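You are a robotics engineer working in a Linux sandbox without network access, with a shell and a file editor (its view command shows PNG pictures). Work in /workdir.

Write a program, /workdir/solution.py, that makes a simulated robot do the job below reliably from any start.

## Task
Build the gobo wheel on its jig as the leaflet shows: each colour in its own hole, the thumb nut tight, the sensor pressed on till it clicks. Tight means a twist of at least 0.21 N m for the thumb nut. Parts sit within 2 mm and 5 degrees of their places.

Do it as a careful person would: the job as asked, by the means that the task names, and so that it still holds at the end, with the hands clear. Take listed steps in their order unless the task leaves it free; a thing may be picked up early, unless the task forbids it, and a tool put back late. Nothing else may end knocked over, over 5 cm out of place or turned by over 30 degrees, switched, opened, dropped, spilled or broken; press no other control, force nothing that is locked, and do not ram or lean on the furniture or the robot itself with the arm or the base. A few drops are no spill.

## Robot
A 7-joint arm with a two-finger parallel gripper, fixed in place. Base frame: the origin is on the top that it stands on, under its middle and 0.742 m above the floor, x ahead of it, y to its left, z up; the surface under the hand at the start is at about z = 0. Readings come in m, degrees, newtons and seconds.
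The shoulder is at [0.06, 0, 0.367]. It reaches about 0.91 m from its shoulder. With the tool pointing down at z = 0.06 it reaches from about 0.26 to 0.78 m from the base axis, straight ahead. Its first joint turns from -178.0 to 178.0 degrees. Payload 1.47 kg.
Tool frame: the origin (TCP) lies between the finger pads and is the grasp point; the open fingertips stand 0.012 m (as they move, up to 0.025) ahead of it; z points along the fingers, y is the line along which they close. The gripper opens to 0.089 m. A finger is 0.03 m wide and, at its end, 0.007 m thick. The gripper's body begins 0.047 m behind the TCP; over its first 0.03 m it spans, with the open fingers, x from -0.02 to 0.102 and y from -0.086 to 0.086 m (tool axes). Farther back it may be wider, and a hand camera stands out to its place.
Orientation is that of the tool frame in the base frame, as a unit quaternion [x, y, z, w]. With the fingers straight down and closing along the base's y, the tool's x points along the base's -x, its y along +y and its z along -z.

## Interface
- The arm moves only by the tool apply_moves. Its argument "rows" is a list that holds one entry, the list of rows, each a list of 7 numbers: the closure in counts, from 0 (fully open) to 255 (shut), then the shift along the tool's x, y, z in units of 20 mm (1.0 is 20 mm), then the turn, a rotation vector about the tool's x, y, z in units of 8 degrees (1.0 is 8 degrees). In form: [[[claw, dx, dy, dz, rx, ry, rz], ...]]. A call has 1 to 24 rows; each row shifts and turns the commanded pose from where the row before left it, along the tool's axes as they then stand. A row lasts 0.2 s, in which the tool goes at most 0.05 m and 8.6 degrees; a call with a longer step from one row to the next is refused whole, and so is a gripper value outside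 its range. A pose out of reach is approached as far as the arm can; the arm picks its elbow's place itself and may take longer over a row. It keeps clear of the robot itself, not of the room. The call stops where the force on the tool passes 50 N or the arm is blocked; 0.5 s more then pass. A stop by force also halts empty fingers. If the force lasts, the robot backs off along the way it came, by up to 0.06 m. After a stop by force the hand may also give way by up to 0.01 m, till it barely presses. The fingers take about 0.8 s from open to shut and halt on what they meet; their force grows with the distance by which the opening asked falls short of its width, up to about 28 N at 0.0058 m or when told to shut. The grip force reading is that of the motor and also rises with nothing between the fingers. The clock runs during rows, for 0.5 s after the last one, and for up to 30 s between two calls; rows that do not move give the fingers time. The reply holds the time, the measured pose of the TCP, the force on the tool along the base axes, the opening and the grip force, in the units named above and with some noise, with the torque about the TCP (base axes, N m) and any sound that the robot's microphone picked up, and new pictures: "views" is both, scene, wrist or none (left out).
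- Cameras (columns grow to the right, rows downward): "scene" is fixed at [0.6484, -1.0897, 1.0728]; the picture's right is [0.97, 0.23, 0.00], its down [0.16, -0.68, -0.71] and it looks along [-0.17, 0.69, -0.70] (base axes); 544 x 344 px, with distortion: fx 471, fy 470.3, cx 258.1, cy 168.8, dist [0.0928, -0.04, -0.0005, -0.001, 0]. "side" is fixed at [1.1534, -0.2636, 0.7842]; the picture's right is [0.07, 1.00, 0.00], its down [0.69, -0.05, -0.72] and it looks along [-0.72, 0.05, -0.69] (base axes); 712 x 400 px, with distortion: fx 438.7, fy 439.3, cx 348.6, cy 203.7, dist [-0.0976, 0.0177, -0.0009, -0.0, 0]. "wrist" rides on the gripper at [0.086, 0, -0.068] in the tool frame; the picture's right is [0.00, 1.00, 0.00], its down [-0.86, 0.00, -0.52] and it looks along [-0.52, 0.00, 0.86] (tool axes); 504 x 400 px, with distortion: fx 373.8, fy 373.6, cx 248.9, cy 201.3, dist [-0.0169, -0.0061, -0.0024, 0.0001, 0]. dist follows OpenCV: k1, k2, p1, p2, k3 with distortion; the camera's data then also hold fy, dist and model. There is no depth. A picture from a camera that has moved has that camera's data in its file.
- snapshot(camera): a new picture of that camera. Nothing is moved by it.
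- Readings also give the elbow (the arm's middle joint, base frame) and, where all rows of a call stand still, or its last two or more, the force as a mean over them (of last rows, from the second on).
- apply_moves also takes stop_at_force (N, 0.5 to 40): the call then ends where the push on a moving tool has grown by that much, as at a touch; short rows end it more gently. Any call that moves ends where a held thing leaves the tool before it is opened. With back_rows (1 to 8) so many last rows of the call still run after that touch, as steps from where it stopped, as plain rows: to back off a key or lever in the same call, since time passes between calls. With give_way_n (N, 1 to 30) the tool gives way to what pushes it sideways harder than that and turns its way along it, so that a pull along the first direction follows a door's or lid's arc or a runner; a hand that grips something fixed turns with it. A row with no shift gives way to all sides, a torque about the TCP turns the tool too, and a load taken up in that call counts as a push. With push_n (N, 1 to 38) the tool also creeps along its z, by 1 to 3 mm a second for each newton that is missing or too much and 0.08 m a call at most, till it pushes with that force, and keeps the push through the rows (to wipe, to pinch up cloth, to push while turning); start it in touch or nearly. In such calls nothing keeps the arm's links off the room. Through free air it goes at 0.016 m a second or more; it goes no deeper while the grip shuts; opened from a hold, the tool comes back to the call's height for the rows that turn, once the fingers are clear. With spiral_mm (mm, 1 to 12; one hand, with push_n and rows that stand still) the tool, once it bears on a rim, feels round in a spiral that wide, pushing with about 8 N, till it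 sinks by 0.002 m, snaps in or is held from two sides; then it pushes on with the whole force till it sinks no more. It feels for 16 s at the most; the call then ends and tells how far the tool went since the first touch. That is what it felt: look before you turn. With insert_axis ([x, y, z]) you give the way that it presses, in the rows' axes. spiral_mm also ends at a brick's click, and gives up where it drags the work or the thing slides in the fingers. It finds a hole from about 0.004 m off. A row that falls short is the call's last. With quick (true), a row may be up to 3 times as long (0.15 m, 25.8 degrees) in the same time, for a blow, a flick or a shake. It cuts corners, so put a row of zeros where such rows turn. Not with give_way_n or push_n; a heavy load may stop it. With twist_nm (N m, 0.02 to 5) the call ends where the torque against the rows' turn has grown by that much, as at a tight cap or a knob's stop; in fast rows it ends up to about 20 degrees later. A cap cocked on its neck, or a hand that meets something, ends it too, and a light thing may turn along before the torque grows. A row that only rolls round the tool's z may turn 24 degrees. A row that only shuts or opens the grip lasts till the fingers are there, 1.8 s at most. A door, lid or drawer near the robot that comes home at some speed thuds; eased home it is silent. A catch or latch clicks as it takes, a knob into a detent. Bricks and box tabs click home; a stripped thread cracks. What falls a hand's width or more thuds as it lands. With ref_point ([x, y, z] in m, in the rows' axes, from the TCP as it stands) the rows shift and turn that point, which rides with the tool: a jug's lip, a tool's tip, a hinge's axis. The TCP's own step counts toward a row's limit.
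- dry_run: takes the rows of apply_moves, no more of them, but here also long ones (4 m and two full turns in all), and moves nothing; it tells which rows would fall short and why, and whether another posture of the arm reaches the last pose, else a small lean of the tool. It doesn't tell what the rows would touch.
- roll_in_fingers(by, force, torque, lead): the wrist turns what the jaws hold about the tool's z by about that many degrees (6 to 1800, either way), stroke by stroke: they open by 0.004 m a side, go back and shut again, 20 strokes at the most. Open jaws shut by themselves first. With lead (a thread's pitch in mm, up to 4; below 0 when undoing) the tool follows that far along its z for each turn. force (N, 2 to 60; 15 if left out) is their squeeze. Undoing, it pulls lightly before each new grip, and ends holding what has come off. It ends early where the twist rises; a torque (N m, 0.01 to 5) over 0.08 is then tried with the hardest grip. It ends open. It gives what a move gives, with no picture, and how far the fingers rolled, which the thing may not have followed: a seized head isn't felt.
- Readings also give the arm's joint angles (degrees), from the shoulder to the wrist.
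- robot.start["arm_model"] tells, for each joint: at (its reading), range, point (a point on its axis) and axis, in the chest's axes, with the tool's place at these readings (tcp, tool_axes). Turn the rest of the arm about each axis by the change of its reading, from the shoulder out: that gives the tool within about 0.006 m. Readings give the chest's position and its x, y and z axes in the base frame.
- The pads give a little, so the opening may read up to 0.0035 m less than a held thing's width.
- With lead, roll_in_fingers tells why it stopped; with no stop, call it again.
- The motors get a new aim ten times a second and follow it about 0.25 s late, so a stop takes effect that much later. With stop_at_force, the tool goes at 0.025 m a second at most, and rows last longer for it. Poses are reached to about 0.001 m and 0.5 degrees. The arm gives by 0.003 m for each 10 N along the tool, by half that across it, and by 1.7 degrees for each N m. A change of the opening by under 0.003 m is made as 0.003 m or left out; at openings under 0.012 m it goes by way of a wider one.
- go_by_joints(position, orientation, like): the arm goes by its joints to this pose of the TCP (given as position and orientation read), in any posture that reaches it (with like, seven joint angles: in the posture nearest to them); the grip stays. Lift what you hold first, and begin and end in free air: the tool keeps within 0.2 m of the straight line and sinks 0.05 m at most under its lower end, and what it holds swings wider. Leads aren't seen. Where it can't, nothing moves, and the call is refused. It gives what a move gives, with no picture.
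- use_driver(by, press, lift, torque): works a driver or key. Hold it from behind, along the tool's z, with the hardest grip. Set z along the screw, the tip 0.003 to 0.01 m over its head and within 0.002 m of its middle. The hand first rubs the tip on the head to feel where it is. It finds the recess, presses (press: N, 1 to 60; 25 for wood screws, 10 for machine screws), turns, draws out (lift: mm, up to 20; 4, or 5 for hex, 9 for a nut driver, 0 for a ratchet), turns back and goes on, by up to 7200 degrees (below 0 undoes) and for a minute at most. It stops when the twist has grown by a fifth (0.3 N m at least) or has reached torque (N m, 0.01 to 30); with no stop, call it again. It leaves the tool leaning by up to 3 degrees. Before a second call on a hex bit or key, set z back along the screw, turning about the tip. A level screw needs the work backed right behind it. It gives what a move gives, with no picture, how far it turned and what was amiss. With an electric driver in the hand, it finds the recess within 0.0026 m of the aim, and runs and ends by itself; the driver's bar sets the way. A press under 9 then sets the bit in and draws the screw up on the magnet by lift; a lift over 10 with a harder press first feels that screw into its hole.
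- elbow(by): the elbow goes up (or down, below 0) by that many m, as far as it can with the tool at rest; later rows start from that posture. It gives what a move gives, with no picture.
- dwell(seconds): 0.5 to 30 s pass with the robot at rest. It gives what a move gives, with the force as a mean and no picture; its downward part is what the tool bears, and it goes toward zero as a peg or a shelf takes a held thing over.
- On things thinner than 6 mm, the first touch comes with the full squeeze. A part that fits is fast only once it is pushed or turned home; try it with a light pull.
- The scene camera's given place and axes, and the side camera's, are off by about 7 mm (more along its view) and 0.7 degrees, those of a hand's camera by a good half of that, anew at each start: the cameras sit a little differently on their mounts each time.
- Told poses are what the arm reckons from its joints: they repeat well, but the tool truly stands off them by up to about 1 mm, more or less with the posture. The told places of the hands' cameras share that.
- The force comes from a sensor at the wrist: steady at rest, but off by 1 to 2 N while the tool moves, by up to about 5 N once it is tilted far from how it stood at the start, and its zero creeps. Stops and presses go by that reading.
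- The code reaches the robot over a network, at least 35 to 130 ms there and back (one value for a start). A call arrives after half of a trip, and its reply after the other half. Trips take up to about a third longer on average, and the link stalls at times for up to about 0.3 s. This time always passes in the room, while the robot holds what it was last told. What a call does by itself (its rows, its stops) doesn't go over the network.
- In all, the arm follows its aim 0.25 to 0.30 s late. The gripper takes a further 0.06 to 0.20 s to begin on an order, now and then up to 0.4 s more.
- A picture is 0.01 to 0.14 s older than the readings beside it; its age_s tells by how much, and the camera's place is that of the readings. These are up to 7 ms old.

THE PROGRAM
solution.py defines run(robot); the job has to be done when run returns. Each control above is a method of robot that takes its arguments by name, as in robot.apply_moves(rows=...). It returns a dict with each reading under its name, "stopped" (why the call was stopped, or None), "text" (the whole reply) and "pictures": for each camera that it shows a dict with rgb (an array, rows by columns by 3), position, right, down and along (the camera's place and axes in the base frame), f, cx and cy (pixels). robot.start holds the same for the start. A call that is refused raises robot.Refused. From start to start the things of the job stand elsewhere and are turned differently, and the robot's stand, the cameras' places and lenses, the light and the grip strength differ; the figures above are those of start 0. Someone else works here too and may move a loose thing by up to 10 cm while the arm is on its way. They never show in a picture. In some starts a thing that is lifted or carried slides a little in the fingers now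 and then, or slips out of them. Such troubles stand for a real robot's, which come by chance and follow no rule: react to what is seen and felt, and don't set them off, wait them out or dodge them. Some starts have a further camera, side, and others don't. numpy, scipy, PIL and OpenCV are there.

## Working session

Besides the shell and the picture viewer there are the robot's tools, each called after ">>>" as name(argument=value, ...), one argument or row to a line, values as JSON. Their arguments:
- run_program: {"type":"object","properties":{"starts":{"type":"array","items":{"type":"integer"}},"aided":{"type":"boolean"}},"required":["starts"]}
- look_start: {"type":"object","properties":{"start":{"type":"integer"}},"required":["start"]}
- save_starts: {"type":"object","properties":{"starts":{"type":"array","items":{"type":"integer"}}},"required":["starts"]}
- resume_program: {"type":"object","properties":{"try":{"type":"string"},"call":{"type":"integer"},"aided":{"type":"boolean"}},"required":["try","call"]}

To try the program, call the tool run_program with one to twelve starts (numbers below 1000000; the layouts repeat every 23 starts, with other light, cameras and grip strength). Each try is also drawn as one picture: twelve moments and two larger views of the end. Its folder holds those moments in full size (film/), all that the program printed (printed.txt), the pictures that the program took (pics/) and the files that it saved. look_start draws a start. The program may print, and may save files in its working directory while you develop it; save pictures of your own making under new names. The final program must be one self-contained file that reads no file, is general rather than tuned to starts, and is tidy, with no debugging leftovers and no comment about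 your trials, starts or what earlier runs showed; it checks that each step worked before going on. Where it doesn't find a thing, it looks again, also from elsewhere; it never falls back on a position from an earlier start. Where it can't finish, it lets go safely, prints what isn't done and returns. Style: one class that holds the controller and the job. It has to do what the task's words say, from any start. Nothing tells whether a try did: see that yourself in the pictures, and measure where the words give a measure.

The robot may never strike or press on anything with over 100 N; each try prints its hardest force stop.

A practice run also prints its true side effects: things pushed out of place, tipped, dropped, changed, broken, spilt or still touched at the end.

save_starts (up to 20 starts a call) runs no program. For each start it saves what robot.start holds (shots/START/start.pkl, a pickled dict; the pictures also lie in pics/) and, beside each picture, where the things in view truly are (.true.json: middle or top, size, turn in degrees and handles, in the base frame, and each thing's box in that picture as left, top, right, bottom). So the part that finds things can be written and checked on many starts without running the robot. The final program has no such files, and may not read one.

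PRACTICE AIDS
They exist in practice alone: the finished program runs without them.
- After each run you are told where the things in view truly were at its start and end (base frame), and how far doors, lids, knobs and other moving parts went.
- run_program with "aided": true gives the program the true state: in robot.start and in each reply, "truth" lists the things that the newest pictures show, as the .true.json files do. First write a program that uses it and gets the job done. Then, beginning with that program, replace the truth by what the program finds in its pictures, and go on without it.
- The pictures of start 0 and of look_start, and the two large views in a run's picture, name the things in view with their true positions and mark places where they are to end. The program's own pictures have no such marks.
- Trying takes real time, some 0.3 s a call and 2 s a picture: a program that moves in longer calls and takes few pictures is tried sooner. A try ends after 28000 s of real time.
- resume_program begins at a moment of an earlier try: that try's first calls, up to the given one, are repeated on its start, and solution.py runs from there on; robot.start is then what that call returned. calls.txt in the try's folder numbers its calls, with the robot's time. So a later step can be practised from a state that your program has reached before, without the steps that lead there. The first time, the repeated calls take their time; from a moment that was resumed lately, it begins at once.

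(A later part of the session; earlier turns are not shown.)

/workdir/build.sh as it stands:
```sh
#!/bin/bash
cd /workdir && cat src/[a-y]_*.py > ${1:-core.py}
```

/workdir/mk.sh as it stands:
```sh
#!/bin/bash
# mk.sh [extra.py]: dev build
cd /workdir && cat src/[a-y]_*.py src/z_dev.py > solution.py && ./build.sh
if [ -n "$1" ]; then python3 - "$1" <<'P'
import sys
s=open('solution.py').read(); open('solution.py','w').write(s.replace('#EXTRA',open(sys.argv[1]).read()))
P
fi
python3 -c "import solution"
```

```bash
cd /workdir; cat src/b_vision.py
```

```text
# ---------------------------------------------------------------- pictures

def pixels(view, points, camera=None):
    """Where points of the base frame show in a view; those behind it land far outside."""
    camera = view.camera if camera is None else camera
    local = (points - camera[:3, 3]) @ camera[:3, :3]
    depth = local[..., 2:]
    uv = local[..., :2] / np.maximum(depth, 1e-3) * view.focal + view.centre
    return np.where(depth > 1e-3, uv, -1e4)


def sample(image, uv):
    count = uv.size // 2
    grid = np.resize(np.float32(uv), (count // 256 + 1, 256, 2))
    values = cv2.remap(image, grid, None, cv2.INTER_LINEAR)
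    return values.reshape(-1, *image.shape[2:])[:count].reshape(uv.shape[:-1] + image.shape[2:])


def covered(view, solids, margin=3):
    """The view with those pixels struck out in which the solids show."""
    hidden = np.zeros(view.usable.shape, np.uint8)
    for corners in solids:
        local = (corners - view.camera[:3, 3]) @ view.camera[:3, :3]
        front, back = local[local[:, 2] > 0.005], local[local[:, 2] <= 0.005]
        if len(front):
            cuts = [a + (b - a) * (a[2] - 0.005) / (a[2] - b[2]) for a in front for b in back]
            uv = pixels(view, np.vstack([front, *cuts]), np.eye(4))
            cv2.fillConvexPoly(hidden, cv2.convexHull(uv.round().astype(np.int32)), 1)
    hidden = cv2.dilate(hidden, np.ones((2 * margin + 1,) * 2, np.uint8))
    return SimpleNamespace(**{**vars(view), "usable": view.usable * (1 - hidden)})


def edge_field(rgb):
    """Per pixel, the edge's direction as a doubled angle, of length near 1 if clear, and edge density."""
    smooth = cv2.GaussianBlur(rgb, (0, 0), 0.9)
    gx, gy = (cv2.Sobel(smooth, cv2.CV_32F, *order, scale=1 / 8) for order in ((1, 0), (0, 1)))
    xx, yy, xy = (gx * gx).mean(2), (gy * gy).mean(2), (gx * gy).mean(2)
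    field = np.dstack([yy - xx, -2 * xy]) / (xx + yy + FAINT_EDGE ** 2)[..., None]
    return np.dstack([field, cv2.GaussianBlur(np.linalg.norm(field, axis=2), (0, 0), 10)])


def make_view(picture):
    focal = np.array([picture["f"], picture.get("fy", picture["f"])])
    centre = np.array([picture["cx"], picture["cy"]])
    matrix = np.array([[focal[0], 0, centre[0]], [0, focal[1], centre[1]], [0, 0, 1]])
    raw = np.asarray(picture["rgb"], np.float32)
    lookup, _ = cv2.initUndistortRectifyMap(matrix, np.array(picture.get("dist", np.zeros(5))), None,
                                            matrix, raw.shape[1::-1], cv2.CV_32FC2)
    rgb = cv2.remap(raw, lookup, None, cv2.INTER_CUBIC, borderMode=cv2.BORDER_REPLICATE)
    usable = cv2.remap(np.ones(raw.shape[:2], np.float32), lookup, None, cv2.INTER_NEAREST)
    camera = np.eye(4)
    camera[:3] = np.transpose([picture[key] for key in ("right", "down", "along", "position")])
    return SimpleNamespace(rgb=rgb, field=edge_field(rgb), focal=focal, centre=centre, camera=camera,
                           usable=cv2.erode(usable, np.ones((7, 7), np.uint8), borderValue=0))


def level_grid(low, high, cell, z=0.0):
    xs, ys = (np.arange(a, b + cell / 2, cell) for a, b in zip(low, high))
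    return np.dstack([*np.meshgrid(xs, ys), np.full((len(ys), len(xs)), z)])


def around(place, span, cell):
    return level_grid(place[:2, 3] - span, place[:2, 3] + span, cell, place[2, 3]).reshape(-1, 3)


def layers(spots, heights):
    return np.vstack([spots * [1, 1, 0] + [0, 0, z] for z in heights])


def match(view, edges, spots, turns):
    """For each turn and spot of a shape: the share of its samples that agree, and that are in view.

    An edge sample agrees by its direction; a sample with no tangent stands for printed matter.
    """
    field = np.dstack([view.field, np.ones_like(view.usable)]) * view.usable[..., None]
    to_camera = view.camera[:3, :3]
    origins = np.float32((spots - view.camera[:3, 3]) @ to_camera).T[..., None]
    (fx, fy), (cx, cy) = view.focal.tolist(), view.centre.tolist()
    agree, seen = np.zeros((2, len(turns), len(spots)))
    for (k, turn), first in product(enumerate(turns), range(0, len(spots), 2000)):
        points, tangents = (np.float32(part @ turn[:3, :3].T @ to_camera).T[:, None]
                            for part in (edges[:, :3], edges[:, 3:]))
        x, y, z = origins[:, first:first + 2000] + points
        z = np.maximum(z, 1e-4)
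        x, y = x / z, y / z
        found = cv2.remap(field, x * fx + cx, y * fy + cy, cv2.INTER_LINEAR)
        a, b = tangents[0] - x * tangents[2], tangents[1] - y * tangents[2]
        along = (found[..., 0] * (a * a - b * b) + found[..., 1] * 2 * a * b) / (a * a + b * b + 1e-9)
        agree[k, first:first + 2000] = np.where(edges[:, 3:].any(1), along, found[..., 2]).mean(1)
        seen[k, first:first + 2000] = found[..., 3].mean(1)
    return agree, seen


def support(views, edges, spots, turns):
    """How well a shape shows in the views taken together; one that is barely in view scores low."""
    agree, seen = np.sum([match(view, edges, spots, turns) for view in views], 0)
    return agree / np.maximum(seen, 0.7)


def best_place(scores, spots, turns):
    turn, spot = np.unravel_index(scores.argmax(), scores.shape)
    return frame(*spots[spot]) @ turns[turn], scores.max()


def yaws(step, middle=0.0, span=180.0):
    return [frame(yaw=middle + angle) for angle in np.arange(-span, span, step)]


def peaks(view, edges, least, z=0.0):
    """The spots at that height at which a round shape shows best in a view."""
    cell = 1.7 * (view.camera[2, 3] - z) / view.focal[0]
    middle = view.camera[:2, 3]
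    grid = level_grid(np.maximum(middle - 320 * cell, REACH[0]), np.minimum(middle + 320 * cell, REACH[1]), cell, z)
    near = (np.abs(pixels(view, grid + edges[:, :3].mean(0)) - view.centre) < 1.05 * view.centre).all(2)
    scores = np.zeros(near.shape, np.float32)
    scores[near] = support([view], edges[::2], grid[near], [np.eye(4)])[0]
    tops = (scores > least) & (scores == cv2.dilate(scores, np.ones((7, 7), np.uint8)))
    return grid[tops][np.argsort(-scores[tops])[:30]]


def find_jig(views):
    """The jig's place and how well it shows, sought from round things as large as its flange."""
    spots = np.vstack([peaks(view, ring(22, 58, count=48), 0.3)[:8] for view in views])
    if not len(spots):
        return np.eye(4), 0.0
    place, _ = best_place(support(views, JIG_EDGES, spots, yaws(2)), spots, yaws(2))
    spots, turns = around(place, 0.004, 0.001), yaws(0.5, yaw_of(place), 3)
    return best_place(support(views, JIG_EDGES, spots, turns), spots, turns)


def find_leaflet(views):
    """The leaflet's place and how well it shows: first by its print, then by its lines."""
    def scores(edges, spots, turns, chance):
        total = 0.0
        for view in views:
            sight = view.camera[:3, 3] - spots - [0, 0, 0.13]
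            normals = np.array([turn[:3, :3] @ LEAFLET_NORMAL for turn in turns])
            facing = np.maximum(normals @ sight.T, 0) / np.maximum(np.linalg.norm(sight, axis=1), 0.3) ** 3
            agree, seen = match(view, edges, spots, turns)
            total = total + facing * (agree - chance * seen)
        return total

    spots, turns = level_grid(*REACH, 0.03).reshape(-1, 3), yaws(10)
    place, _ = best_place(scores(LEAFLET_PRINT, spots, turns, 0.3), spots, turns)
    spots, turns = around(place, 0.075, 0.003), yaws(1, yaw_of(place), 15)
    place, _ = best_place(scores(LEAFLET_EDGES, spots, turns, 0.2), spots, turns)
    return place, shows(views, LEAFLET_EDGES, place)


def nudge(change):
    """The frame of a small shift and turn (a rotation vector in radians)."""
    result = np.eye(4)
    result[:3, :3], result[:3, 3] = cv2.Rodrigues(change[3:])[0], change[:3]
    return result


def nearest_edges(view, uv, normals, reach):
    """The strongest edge near each pixel, across the given normal, and whether there is one."""
    steps = np.arange(-reach - 1, reach + 1.01, 0.25)
    profiles = sample(view.rgb, uv[:, None] + normals[:, None] * steps[:, None])
    profiles = cv2.GaussianBlur(profiles, (9, 1), 2.5, borderType=cv2.BORDER_REPLICATE)
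    contrast = np.linalg.norm(profiles[:, 8:] - profiles[:, :-8], axis=2)
    crest = (contrast[:, 1:-1] >= contrast[:, 2:]) & (contrast[:, 1:-1] > contrast[:, :-2])
    strength = contrast[:, 1:-1] * crest * np.exp(-(steps[5:-5] / reach) ** 2)
    found = uv + normals * steps[5:-5][strength.argmax(1), None]
    return found, (strength.max(1) > 2 * FAINT_EDGE) & (sample(view.usable, found)[:] > 0.99)


def fit(views, edges, place, doubt, mount_doubt=(0,) * 6, reaches=(5, 3, 2, 2), visible=True):
    """Lays a shape onto its edges in the views: its place, and the correction to the camera's mount.

    Each doubt holds the expected errors along and about the three own axes, in mm and degrees.
    """
    scale = np.r_[doubt, mount_doubt] * np.tile(np.repeat([MM, np.pi / 180], 3), 2)
    free = np.flatnonzero(scale)

    def project(change, shift=0.0):
        points = moved(place @ nudge(change[:6]), edges[:, :3] + shift * edges[:, 3:])
        return np.array([pixels(view, points, view.camera @ nudge(change[6:])) for view in views])

    change = np.zeros(12)
    for reach in reaches:
        uv = project(change)
        along = project(change, 1e-4) - uv
        normals = along[..., ::-1] * [1, -1] / (np.linalg.norm(along, axis=2, keepdims=True) + 1e-12)
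        found, valid = map(np.array, zip(*[nearest_edges(*each, reach) for each in zip(views, uv, normals)]))
        valid &= visible
        slopes = np.array([((project(change + 0.01 * scale * np.eye(12)[k]) - uv) * normals).sum(2)[valid] / 0.01
                           for k in free]).T
        gaps, now = ((found - uv) * normals).sum(2)[valid], change[free] / scale[free]
        step = np.zeros(len(free))
        for tolerance in (reach, reach / 2, 1.0, 0.6, 0.5, 0.5):
            weighted = slopes.T / (1 + ((gaps - slopes @ step) / tolerance) ** 2)
            step = np.linalg.solve(weighted @ slopes + np.eye(len(free)), weighted @ gaps - now)
        change[free] += step * scale[free]
    return place @ nudge(change[:6]), nudge(change[6:])


def calibrate(views, jig):
    """The jig's exact place and the correction to the camera's mount, from views taken at several yaws."""
    pairs = []
    for view in views:
        spots = np.vstack([around(jig, 0.021, 0.0015) + view.camera[:3, 2] * depth * MM for depth in range(-24, 25, 8)])
        turns = yaws(1.5, yaw_of(jig), 4.5)
        own, _ = best_place(support([view], JIG_EDGES, spots, turns), spots, turns)
        own, _ = fit([view], JIG_EDGES, own, (2, 2, 6, 1, 1, 1))
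        pairs.append((view, pixels(view, moved(own, JIG_EDGES[:, :3]))))

    def solution(change):
        scaled = change * np.r_[4, 4, 2, MOUNT_DOUBT] * np.repeat([MM, 1, MM, np.pi / 180], [2, 1, 3, 3])
        return jig @ frame(*scaled[:2], yaw=scaled[2]), nudge(scaled[3:])

    def misses(change):
        place, mount = solution(change)
        points = moved(place, JIG_EDGES[:, :3])
        return np.concatenate([change, *((pixels(view, points, view.camera @ mount) - uv).ravel() / 3
                                         for view, uv in pairs)])

    jig, mount = solution(least_squares(misses, np.zeros(9), loss="soft_l1").x)
    views = [SimpleNamespace(**{**vars(view), "camera": view.camera @ mount}) for view in views]
    jig, rest = fit(views, JIG_EDGES, jig, (2, 2, 0, 0, 0, 1), MOUNT_DOUBT, reaches=(3, 2, 2))
    return jig, mount @ rest


def shows(views, edges, place):
    turn = place.copy()
    turn[:3, 3] = 0
    return support(views, edges, place[None, :3, 3], [turn]).item()


def near_edges(view, name, place):
    """A part's edges that a close view has a clear sight of."""
    shape = PARTS[name]
    to_camera = moved(np.linalg.inv(place), view.camera[:3, 3]) - shape.foot[:, :3]
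    facing = (np.cross(shape.foot[:, 3:], [0, 0, 1]) * to_camera).sum(1) > 0.015
    edges = np.vstack([shape.edges, shape.foot[facing]])
    return edges[sample(view.usable, pixels(view, moved(place, edges[:, :3]))) > 0.99]


def locate(view, name, place, spots):
    """A standing part's exact place near one of the spots in a close view, and how well it shows."""
    edges, turning = near_edges(view, name, place), bool(PARTS[name].period)
    if len(edges) < 12:
        return place, 0.0
    turns = yaws(2, yaw_of(place) + 1, 7) if turning else [np.eye(4)]
    place, _ = best_place(support([view], edges, spots, turns), spots, turns)
    place, _ = fit([view], edges, place, (1, 1, 0, 0, 0, 2 * turning), reaches=(3, 2, 2))
    return place, shows([view], edges, place)


def locate_held(view, name, place, tool):
    """A held part's place, and how well it shows; between the pads it can only slide and pivot."""
    edges = near_edges(view, name, place)
    pads = frame(*moved(place, PARTS[name].middle) - tool[:3, 3]) @ tool
    inner = np.linalg.inv(pads) @ place
    edges = np.c_[moved(inner, edges[:, :3]), edges[:, 3:] @ inner[:3, :3].T]
    spots = moved(pads, [(x * MM, 0, z * MM) for x in range(-12, 13) for z in range(-6, 13)])
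    turns = [frame(*-tool[:3, 3]) @ tool @ frame(pitch=angle) for angle in range(-32, 33, 4)]
    shifted, _ = best_place(support([view], edges, spots, turns), spots, turns)
    places = [fit([view], edges, each, HELD_DOUBT, reaches=(3, 2, 2))[0] for each in (pads, shifted)]
    scores = [shows([view], edges, each) for each in places]
    best = int(scores[1] > scores[0] + 0.15)
    return places[best] @ inner, scores[best]


def colours_at(view, points):
    uv = pixels(view, points)
    return sample(view.rgb, uv)[sample(view.usable, uv) > 0.99]


def colour_at(view, points):
    colours = colours_at(view, points)
    return np.median(colours, 0) if len(colours) else np.zeros(3)


def paper_white(views, leaflet):
    """The colour of the leaflet's bare paper, against which all colours are judged."""
    points = moved(leaflet, [on_leaflet(*spot) for spot in product(range(-190, 191, 10), range(15, 290, 10))]
                   * np.array(MM))
    found = np.vstack([colours_at(view, points) for view in views
                       if (view.camera[:3, 3] - points[0]) @ leaflet[:3, :3] @ LEAFLET_NORMAL > 0.05])
    return np.median(found[found.sum(1) > np.percentile(found.sum(1), 60)], 0)


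def hsv(colours):
    flat = cv2.cvtColor(np.float32(colours).reshape(-1, 1, 3), cv2.COLOR_RGB2HSV)
    return np.moveaxis(flat.reshape(np.shape(colours)), -1, 0)


def likeness(name, colours):
    """From 0 to 1, how well white-balanced colours suit a part."""
    hue, saturation, value = hsv(colours)
    if PARTS[name].hue is None:
        return np.clip((0.26 - saturation) / 0.1, 0, 1) * ((value > 0.55) | (name in PLATES))
    return np.exp(-(wrapped(hue - PARTS[name].hue) / 20) ** 4) * np.clip((saturation - 0.08) / 0.15, 0, 1)


def rules_out(name, colour):
    """Whether a colour clearly belongs to another part; glare and deep shade leave that open."""
    _, saturation, value = hsv(colour)
    return (saturation > 0.35) & (value > 0.15) & (likeness(name, colour) < 0.3)


def settle_on(views, name, place):
    """A part's exact place near a rough one, with its yaw if that matters, and how well it shows."""
    shape = PARTS[name]
    if name == "sensor":
        spots, turns = around(place, 0.004, 0.001), yaws(4)
        scores = support(views, shape.edges, spots, turns)
        for row, turn in zip(scores, turns):
            lamp = moved(frame(*spots[row.argmax()]) @ turn, SENSOR_LAMP)
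            red, green, _ = np.mean([colour_at(view, lamp) for view in views], 0)
            row += 0.5 * (red - green) / (red + green + 1)
        place, _ = best_place(scores, spots, turns)
    else:
        place, _ = fit(views, shape.outline, place, (2, 2, 0, 0, 0, 0), reaches=(3, 2))
        if shape.period:
            spots, turns = place[None, :3, 3], yaws(1, 0, shape.period / 2)
            place, _ = best_place(support(views, shape.edges, spots, turns), spots, turns)
    if shape.period:
        place, _ = fit(views, shape.edges, place, (1.5, 1.5, 0, 0, 0, 3), reaches=(2, 2))
    return place, shows(views, shape.edges, place)


def sightings(view, names, white, believed, z=0.0):
    """Everything in a view that is shaped like one of the named parts."""
    found = []
    for kin in {id(PARTS[name].edges): name for name in names}.values():
        shape = PARTS[kin]
        spots = peaks(view, shape.outline, 0.3 if kin == "sensor" else 0.45, z)
        if kin == "sensor":
            spots = [spot for spot in spots if likeness(kin, colour_at(view, spot + shape.probe) / white) > 0.2]
        if kin in believed and shape.period:
            spots = [*spots, believed[kin][:3, 3]]
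        for spot in spots:
            place, score = settle_on([view], kin, frame(*spot))
            if score > 0.5:
                colour = colour_at(view, moved(place, shape.probe)) / white
                found.append(SimpleNamespace(edges=shape.edges, place=place, score=score, colour=colour))
    return found


def identify(found, names, believed):
    """Shares the sighted things out among the named parts; a part's last known place counts for it."""
    plates = [(sight.place, PARTS[name].radius) for sight in found for name in PLATES
              if sight.edges is PARTS[name].edges and sight.score > 0.6]
    things = []
    for sight in sorted(found, key=lambda each: -each.score):
        if sight.edges is CARRIER_EDGES or sight.edges is DISC_EDGES or all(
                apart(place, sight.place) > radius for place, radius in plates):
            thing = next((each for each in things if apart(each[0].place, sight.place) < 0.012), [])
            if not thing:
                things.append(thing)
            thing.append(sight)
    merits, choices = np.zeros((len(names), len(things))), {}
    for (i, name), (k, thing) in product(enumerate(names), enumerate(things)):
        sights = [sight for sight in thing if sight.edges is PARTS[name].edges]
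        if not sights or sights[0].score < thing[0].score - 0.15:
            continue
        colour = max((sight.colour for sight in sights if sight.score > 0.7 * sights[0].score),
                     key=lambda each: hsv(each)[1])
        suits = likeness(name, colour)
        shift = apart(believed[name], sights[0].place) if name in believed else FARTHEST_SHIFT
        stayed = shift < 0.012
        if stayed and not rules_out(name, colour):
            suits = 1.0
        if sights[0].score * suits > 0.5 and shift <= FARTHEST_SHIFT:
            merits[i, k] = sights[0].score * suits + 0.3 * stayed + 0.02 * min(len(sights), 3)
            choices[i, k] = sights[0]
    return {names[i]: choices[i, k] for i, k in zip(*linear_sum_assignment(-merits)) if (i, k) in choices}


def in_sight(points, eye, solids, slack=0.0006):
    """Which points have a line to the eye that cuts no deeper than the slack into any of the solids."""
    free = np.ones(len(points), bool)
    for corners in solids:
        planes = ConvexHull(corners).equations
        rates = (eye - points) @ planes[:, :3].T
        crossings = -(points @ planes[:, :3].T + planes[:, 3] + slack) / np.where(rates, rates, 1e-12)
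        free &= np.where(rates < 0, crossings, 0).max(1) >= np.where(rates < 0, 1, crossings).min(1)
    return free


def seen_from(name, edges, eye):
    """Which of a part's edge samples show from an eye, given in the part's frame."""
    shown = in_sight(edges[:, :3], eye, PARTS[name].solids)
    if name == "sensor":
        return shown
    in_profile = np.abs(unit(edges[:, :2]) @ unit(eye[:2])) < 0.135
    return shown & ((edges[:, 5] == 0) | (in_profile & (abs(unit(eye)[2]) < 0.8)))


def clearance(points, solids):
    """Roughly how far each point is from the table and the solids."""
    hulls = (ConvexHull(corners).equations for corners in solids)
    return np.min([points[:, 2], *((points @ planes[:, :3].T + planes[:, 3]).max(1) for planes in hulls)], 0)


def attitudes(name, step):
    """The turns, about that many degrees apart, in which a part may come to rest."""
    if name == "sensor":
        lying = [*product((-30, 0, 30), (0, 90, 180, 270)), (90, 0), (-90, 0)]
        return [frame(0, 0, 0, yaw, *each) for each in lying for yaw in range(0, 360, step)]
    step, most = (step // 2, 50) if name in PLATES else (step, 181)
    return [frame(yaw=yaw, pitch=lean) for lean in range(0, most, step)
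            for yaw in np.linspace(0, 360, 1 + int(360 / step * np.sin(np.radians(lean))), endpoint=False)]


def comes_to_rest(views, name, place, white, jig, solids):
    """A fallen part's exact place near a rough one, and how well outline, colour and support bear it out."""
    shape = PARTS[name]
    edges, eyes = shape.outline if name in PLATES else shape.rims, [view.camera[:3, 3] for view in views]
    for reaches in ((6, 4), (3, 2)):
        visible = np.array([seen_from(name, edges, moved(np.linalg.inv(place), eye)) for eye in eyes])
        for shown, eye in zip(visible, eyes):
            shown[shown] = in_sight(moved(place, edges[shown, :3]), eye, solids)
        place, _ = fit(views, edges, place, (3, 3, 3, 10, 10, 10 * (name == "sensor")),
                       reaches=reaches, visible=visible)
    turn = frame(*-place[:3, 3]) @ place
    agree, seen = sum((np.ravel(match(view, edges[shown], place[None, :3, 3], [turn])) * shown.sum()
                       for view, shown in zip(views, visible) if shown.any()), np.zeros(2))

    body = moved(place, 0.86 * shape.solids[0] + 0.14 * shape.solids[0].mean(0))
    colours = np.vstack([colours_at(view, body[in_sight(body, view.camera[:3, 3], solids)]) for view in views]) / white
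    if not len(colours):
        return place, 0.0
    off_colour = rules_out(name, colours).mean() + max(0.25 - likeness(name, colours).mean(), 0)

    corners = moved(place, shape.corners)
    sunk = -clearance(corners, [moved(jig, each) for each in JIG_BODY]).min()
    adrift = np.clip((max(sunk, clearance(corners, solids).min()) - 0.001) / 0.015, 0, 0.25)
    return place, agree / max(seen, 1.5 * len(shape.outline)) - off_colour - adrift


def find_fallen(views, name, spots, step, white, jig, solids):
    """Places and scores, the best first, of a part that lies in any attitude with its middle near a spot."""
    shape = PARTS[name]
    room = clearance(spots, solids)
    in_hole = (np.abs(np.linalg.norm(spots[:, :2] - jig[:2, 3], axis=1) - 0.056) < 0.008) & (spots[:, 2] < 0.074)
    least = np.where(in_hole, 0.001, shape.middle[2] - 0.0025)
    spots = spots[(room > least) & (room < min(shape.radius, 0.03) + 0.004)]
    clear, tint = [], np.zeros(len(spots))
    for view in views:
        uv = pixels(view, spots)
        clear.append(sample(view.usable, uv) > 0.99)
        clear[-1][clear[-1]] = in_sight(spots[clear[-1]], view.camera[:3, 3], solids)
        suited = cv2.GaussianBlur(likeness(name, view.rgb / white), (0, 0), 10) * (view.field[..., 2] > 0.15)
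        tint += clear[-1] * sample(suited, uv)
    likely = tint > 0.1 * np.maximum(np.sum(clear, 0), 2)
    if not likely.any():
        return []

    spots, turns = spots[likely], attitudes(name, step)
    edges = (shape.outline if name in PLATES else shape.rims)[::3]
    totals = np.zeros((2, len(turns), len(spots)))
    for view, shown in zip(views, np.array(clear)[:, likely]):
        soft = SimpleNamespace(**{**vars(view), "field": cv2.GaussianBlur(view.field, (0, 0), 2)})
        for k, turn in enumerate(turns if shown.any() else []):
            eye = (view.camera[:3, 3] - spots[shown].mean(0)) @ turn[:3, :3]
            facing = edges[seen_from(name, edges, eye)] - np.r_[shape.middle, 0, 0, 0]
            totals[:, k, shown] += np.vstack(match(soft, facing, spots[shown], [turn]))

    scores, options = totals[0] / np.maximum(totals[1], 1.5), []
    axes = np.array([turn[:3, :3] if name == "sensor" else turn[:3, 2:3] for turn in turns])
    for _ in range(36):
        k, spot = np.unravel_index(scores.argmax(), scores.shape)
        rough = frame(*spots[spot]) @ turns[k] @ frame(*-shape.middle)
        options.append(comes_to_rest(views, name, rough, white, jig, solids))
        alike = (axes * axes[k]).sum(1).min(1) > np.cos(np.radians(1.5 * step))
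        nearby = np.linalg.norm(spots - spots[spot], axis=1)
        scores[:, nearby < 0.025] *= 0.93
        scores[np.ix_(alike, nearby < 0.008)] = -1
    return sorted(options, key=lambda option: -option[1])


def map_table(views, known, table_colour):
    """On a 1 cm grid: how high unknown things may stand, and where the bare top has been seen.

    Whatever lies on a line of sight to the bare top, the plain floor or a known thing is free air.
    """
    grid = level_grid(*REACH, MAP_CELL)
    heights, bare = np.full(grid.shape[:2], UNKNOWN_HEIGHT), np.zeros(grid.shape[:2], bool)
    for view in views:
        rgb = cv2.GaussianBlur(view.rgb, (0, 0), 2) + 1
        ratio = np.log(rgb / table_colour)
        top = (np.ptp(ratio, axis=2) < 0.1) & (np.abs(ratio.mean(2) + 0.25) < 0.65)
        top = cv2.morphologyEx(np.float32(top), cv2.MORPH_OPEN, np.ones((9, 9), np.uint8))
        plain = (view.field[..., 2] < 0.28) & (np.ptp(ratio, axis=2) < 0.45)
        unknown = covered(view, known, 6).usable
        free = np.maximum.reduce([top, plain, 1 - unknown]) * view.usable
        bare |= sample(top * unknown, pixels(view, grid)) > 0.99
        for z in np.arange(0, UNKNOWN_HEIGHT, 0.01):
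            heights = np.where(sample(free, pixels(view, grid + [0, 0, z])) > 0.99, np.minimum(heights, z), heights)
    return cv2.dilate(heights, np.ones((3, 3), np.uint8)), bare
```

```bash
cd /workdir; cat src/c_plan.py; cat tr.sh; df -h /workdir | tail -1; free -m; ls
```

```text
# ---------------------------------------------------------------- room for the hand

SHOULDER = np.array([0.06, 0.0, 0.367])
UPPER_ARM, FOREARM, WRIST_OFFSET, WRIST_TO_TCP = 0.298, 0.351, 0.076, 0.247
WRIST_RADIUS, FOREARM_RADIUS = 0.055, 0.065
MOST_TWIST = 160.0


def bearing(point):
    """Distance and direction of a point from the arm's first axis."""
    x, y = point[0] - SHOULDER[0], point[1] - SHOULDER[1]
    return np.hypot(x, y), np.degrees(np.arctan2(y, x))


def pose_at(radius, direction, z, twist=0.0, tilt=0.0):
    """A hand pose about the arm's first axis; with no twist the camera is on the far side."""
    return np.array([*(SHOULDER[:2] + polar(radius, direction)), z, direction + twist, tilt])


def about_arm(pose):
    radius, direction = bearing(pose)
    return np.array([radius, direction, pose[2], wrapped(pose[3] - direction), pose[4]])


def pose_of(tool):
    return np.array([*tool[:3, 3], yaw_of(tool), np.degrees(np.arcsin(tool[2, 0]))])


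def raised(pose, by):
    return pose + [0, 0, by, 0, 0]


def drawn_back(pose, by):
    return pose - np.r_[by * hand_frame(pose)[:3, 2], 0, 0]


def looking_at(point, distance, twist, tilt):
    """The hand pose from which the wrist camera has a point a little above the picture's middle."""
    pose = np.array([0, 0, 0, bearing(point)[1] + twist, tilt])
    pose[:3] = point - moved(hand_frame(pose), [0.086 - 0.42 * distance, 0, -0.068 + 0.91 * distance])
    return pose


def swing(poses, shift, turn):
    """The poses, in steps no longer than given, of a swing about the arm's first axis."""
    steps = []
    for start, end in zip(poses, poses[1:]):
        a, b = about_arm(start), about_arm(end)
        change = b - a
        length = np.linalg.norm([change[0], np.radians(change[1]) * max(a[0], b[0]), change[2]])
        count = int(max(length / shift, np.hypot(change[1] + change[3], change[4]) / turn)) + 1
        steps += [pose_at(*(a + change * (i + 1) / count)) for i in range(count)]
    return np.array(steps)


def skin(xs, ys, zs):
    """Points on the faces of a box, about 12 mm apart."""
    axes = [np.linspace(low, high, int((high - low) / 12) + 2) for low, high in (xs, ys, zs)]
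    return np.array([point for point in product(*axes)
                     if any(value in limits for value, limits in zip(point, (xs, ys, zs)))]) * MM


HAND_BODY = np.vstack([skin((-25, 25), (-50, 50), (-90, -47)), skin((72, 108), (-24, 24), (-98, -58)),
                       skin((40, 75), (-8, 8), (-125, -100)), skin((-55, -33), (-20, 20), (-125, -85))])


def hand_points(opening):
    tip, half = fingertip(opening) / MM, opening / 2 / MM
    outline = [(half + out, tip - back) for out, back in
               ((0, 0), (7, 0), (0, 8), (8, 8), (0, 16), (9, 16), (0, 24), (14, 24), (14, 34), (22, 45), (29, 53))]
    outline += [(39 + 0.9 * half, -38)] + [(50 + 0.82 * half, z) for z in (-50, -64, -78, -90)]
    return np.vstack([np.array([(x, side * y, z) for x in np.linspace(-15, 15, 5)
                                for y, z in outline for side in (1, -1)]) * MM, HAND_BODY])


def arm_spheres(tools):
    """Spheres along wrist and forearm for each tool frame, their radii, and which frames are in reach.

    The arm picks its elbow's place itself, so the forearm is taken swung out to either side.
    """
    axis = tools[:, :3, 2]
    wrist = tools[:, :3, 3] - WRIST_TO_TCP * axis
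    outward = (wrist - SHOULDER) * [1, 1, 0]
    joint = wrist - WRIST_OFFSET * unit(outward - (outward * axis).sum(1, keepdims=True) * axis)
    span = np.linalg.norm(joint - SHOULDER, axis=1, keepdims=True)
    along = (joint - SHOULDER) / span
    upward = unit([0, 0, 1] - along[:, 2:] * along)
    foot = (span ** 2 + UPPER_ARM ** 2 - FOREARM ** 2) / (2 * span)
    bend = np.sqrt(np.maximum(UPPER_ARM ** 2 - foot ** 2, 0))
    centres = [tools[:, :3, 3] - back * axis for back in (0.115, 0.15, 0.19, 0.23, 0.27)]
    for side in (-0.7, 0, 0.7):
        elbow = SHOULDER + foot * along + bend * unit(upward + side * np.cross(along, upward))
        swung = joint + 0.04 * side * np.cross(along, upward)
        centres += [swung + share * (elbow - swung) for share in (0, 0.2, 0.4, 0.6)]
    twist = wrapped(np.degrees(np.arctan2(tools[:, 1, 0], tools[:, 0, 0]) - np.arctan2(*outward.T[1::-1])))
    in_reach = (span[:, 0] < UPPER_ARM + FOREARM - 0.004) & (np.abs(twist) < MOST_TWIST) & (
        np.linalg.norm(outward, axis=1) > 0.215)
    return np.stack(centres, 1), np.repeat([WRIST_RADIUS, FOREARM_RADIUS], [5, 12]), in_reach


def gaps(poses, points, solids, heights):
    """For each hand pose: its gap to each solid and to the table, its depth in unknown space, its reach.

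    The robot's own solids come first; the arm itself keeps its forearm off those.
    Thin plates are thickened downward, so that they can't pass between the hand's points.
    """
    tools = np.array([hand_frame(pose) for pose in poses])
    centres, radii, in_reach = arm_spheres(tools)
    cloud = np.concatenate([points @ tools[:, :3, :3].transpose(0, 2, 1) + tools[:, None, :3, 3], centres], 1)
    radii = np.r_[np.zeros(len(points)), radii]
    solids = STAND_SOLIDS + solids
    result = np.full((len(poses), len(solids) + 1), 0.05)
    for k, (column, corners) in enumerate(zip(result.T, solids)):
        corners = np.vstack([corners, corners - [0, 0, max(0.014 - np.ptp(corners[:, 2]), 0)]])
        near = ((cloud > corners.min(0) - 0.05 - radii[:, None])
                & (cloud < corners.max(0) + 0.05 + radii[:, None])).all(2)
        near &= (radii < FOREARM_RADIUS) | (k >= len(STAND_SOLIDS))
        which, point = np.nonzero(near)
        planes = ConvexHull(corners).equations
        np.minimum.at(column, which, (cloud[near] @ planes[:, :3].T + planes[:, 3]).max(1) - radii[point])
    lowest = cloud[..., 2] - radii
    result[:, -1] = lowest.min(1)
    unknown = sample(np.float32(heights), (cloud[..., :2] - REACH[0]) / MAP_CELL)
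    return result, np.maximum(unknown - np.maximum(lowest, 0.015), 0).max(1), in_reach


def ways(start, goal):
    """Ways from one hand pose to another, the lowest and most direct first."""
    def leads(pose, z):
        above = raised(pose, max(z - pose[2], 0))
        radius, direction, height, twist, tilt = about_arm(above)
        easy = pose_at(np.clip(radius, 0.33, 0.62), direction, height, twist, np.clip(tilt, -12, 12))
        return [[above]] if np.allclose(easy[[0, 1, 4]], above[[0, 1, 4]]) else [[above], [easy], [above, easy]]

    yield [start, goal]
    for z in (0.08, 0.1, 0.115, 0.13, 0.145, 0.16, 0.19, 0.23, 0.28, 0.34, 0.42):
        if z > min(start[2], goal[2]):
            for out, back in product(leads(start, z), leads(goal, z)):
                yield [start, *out, *back[::-1], goal]


def grasp_pose(place, width, tips, turn, tilt):
    """The hand pose that takes a standing part; a leaning hand meets it with its fingers' low corners."""
    pose = np.array([0, 0, 0, yaw_of(place) + turn, tilt])
    off_middle = -11 * MM * np.clip(tilt / 30, -1, 1)
    height = tips + (15 * MM - abs(off_middle)) * abs(np.sin(np.radians(tilt)))
    pose[:3] = place[:3, 3] + [0, 0, height] - moved(hand_frame(pose), [off_middle, 0, fingertip(width)])
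    return pose


TILTS = np.arange(-32, 56)
DOWNWARD = -np.array([hand_frame((0, 0, 0, 0, tilt))[2, :3] for tilt in TILTS]).T


def best_rest(name, grip, hand):
    """How a part, held in that way, is put down so that it stays as near upright as the hand's tilt allows.

    It is put on its foot, or else on its side, from where a second turn can bring it onto its foot.
    """
    depth = (moved(grip, PARTS[name].corners) @ DOWNWARD).max(0)
    height = np.maximum(depth, (hand @ DOWNWARD).max(0) + 0.001)
    lean = np.degrees(np.arccos(np.clip(-grip[:3, 2] @ DOWNWARD, -1, 1)))
    if name == "collar":
        lean = np.minimum(lean, 180 - lean)
    stage, off = np.divmod(lean + 45, 90)
    perched = np.maximum(depth - moved(grip, PARTS[name].middle) @ DOWNWARD - 0.018, 0) * (name == "sensor")
    costs = 20 * stage + np.abs(off - 45) / 6 + np.maximum(np.abs(off - 45) - 14, 0) + (height - depth + 3 * perched) / MM
    best = costs.argmin()
    return SimpleNamespace(tilt=TILTS[best], height=height[best], upright=stage[best] == 0, cost=costs[best])


def pinch(name, closing):
    """For a closing line in a part's axes: how far askew it lies, the width, and the middle of the hold."""
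    shape, (x, y, z) = PARTS[name], np.abs(closing)
    if z > 0.7 and name not in PLATES:
        square, width, middle = z, 2 * shape.middle[2], shape.middle
    elif name != "sensor":
        square, width, middle = np.hypot(x, y), shape.grips[0][0], shape.middle + [0, 0, shape.foot[0, 2] / 2]
    elif x > y:
        square, width, middle = x, np.ptp(shape.corners[:, 0]), [-0.0061, 0, 0.007]
    else:
        square, width, middle = y, shape.grips[0][0], shape.middle
    return np.degrees(np.arccos(min(square, 1))), width, middle


def fallen_grasps(name, place):
    """The ways, the best first, to take a part in any attitude so that it can be put down more upright."""
    found, own_axis = [], place[:2, int(np.hypot(*place[:2, 0]) < 0.7) if name == "sensor" else 2]
    for yaw in np.degrees(np.arctan2(*own_axis[::-1])) + np.arange(0, 360, 10):
        askew, width, middle = pinch(name, np.r_[polar(1.0, yaw + 90), 0] @ place[:3, :3])
        if askew > (4 if name in PLATES else 15 if name == "sensor" else 35):
            continue
        hand, uphill = hand_points(width), place[:3, 2] * place[2, 2] * MM
        depths = [(7, 0), (4.5, 0)] + [(2, 0), (2, 1.2), (2, 2.5)] * int(askew < 8)
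        asides = (0,) if name in PLATES else (-11, -6, 0, 6, 11)
        for tilt, aside, (deep, up) in product(TILTS[::3 if name in PLATES else 7], asides, depths):
            pose = np.array([0.0, 0, 0, yaw, tilt])
            pad = moved(hand_frame(pose), [aside * MM, 0, fingertip(width) - deep * MM])
            pose[:3] = moved(place, middle) + up * uphill - pad
            tool = hand_frame(pose)
            if moved(tool, hand)[:, 2].min() > 0.0015:
                rest = best_rest(name, np.linalg.inv(tool) @ place, hand)
                cost = askew / 3 + abs(aside) / 6 + (7 - deep + up) / 3 + (tilt / 40) ** 2 + (rest.tilt / 40) ** 2
                found.append(SimpleNamespace(pose=pose, width=width, cost=cost + rest.cost))
    return sorted(found, key=lambda each: each.cost)
#!/bin/bash
# tr.sh run t0 t1 [pattern to drop]
awk -v a=$2 -v b=$3 '{ if ($1+0>0) t=$1+0; if (t>=a && t<=b) print }' runs/$1/trace.txt | grep -v "${4:- travel }" | sed 's/ cpu0\.[0-9]//; s/{name=[a-z]* //' | cut -c1-${W:-170}
/dev/vda        252G  2.2G   79G   3% /
               total        used        free      shared  buff/cache   available
Mem:            3984         288        3773          13          93        3696
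Swap:              0           0           0
ba0.py
build.sh
coarse.pkl
core.py
crop.py
dev.py
drops.py
ed.py
kin.py
lib0.py
meas.py
mk.sh
mont.py
pics
runs
shots
show.py
sight.pkl
solution.py
src
src_bak3
start0
state.py
t1.py
t10.py
t11.py
t12.py
t13.py
t14.py
t15.py
t16.py
t17.py
t2.py
t3.py
t4.py
t5.py
t6.py
t7.py
t8.py
t9.py
t_common.py
tr.sh
v
x_drop.py
```

```bash
cd /workdir; ./mk.sh; grep -c "EXTRA" solution.py; tail -12 solution.py
```

```text
1
    except Slipped:
        print("LOST", name, reply["time_s"], reply["position"]); raise
_B.take = _take2
def _main(b): b.run()
#EXTRA
def run(robot):
    b = GoboWheelBuilder(robot)
    try:
        _main(b)
    finally:
        if _LOG: _LOG[-1].update(heights=b.heights, bare=b.bare)
        _pk.dump(_LOG, open("log.pkl", "wb")); open("trace.txt", "w").write("\n".join(_TR) + "\n")
```

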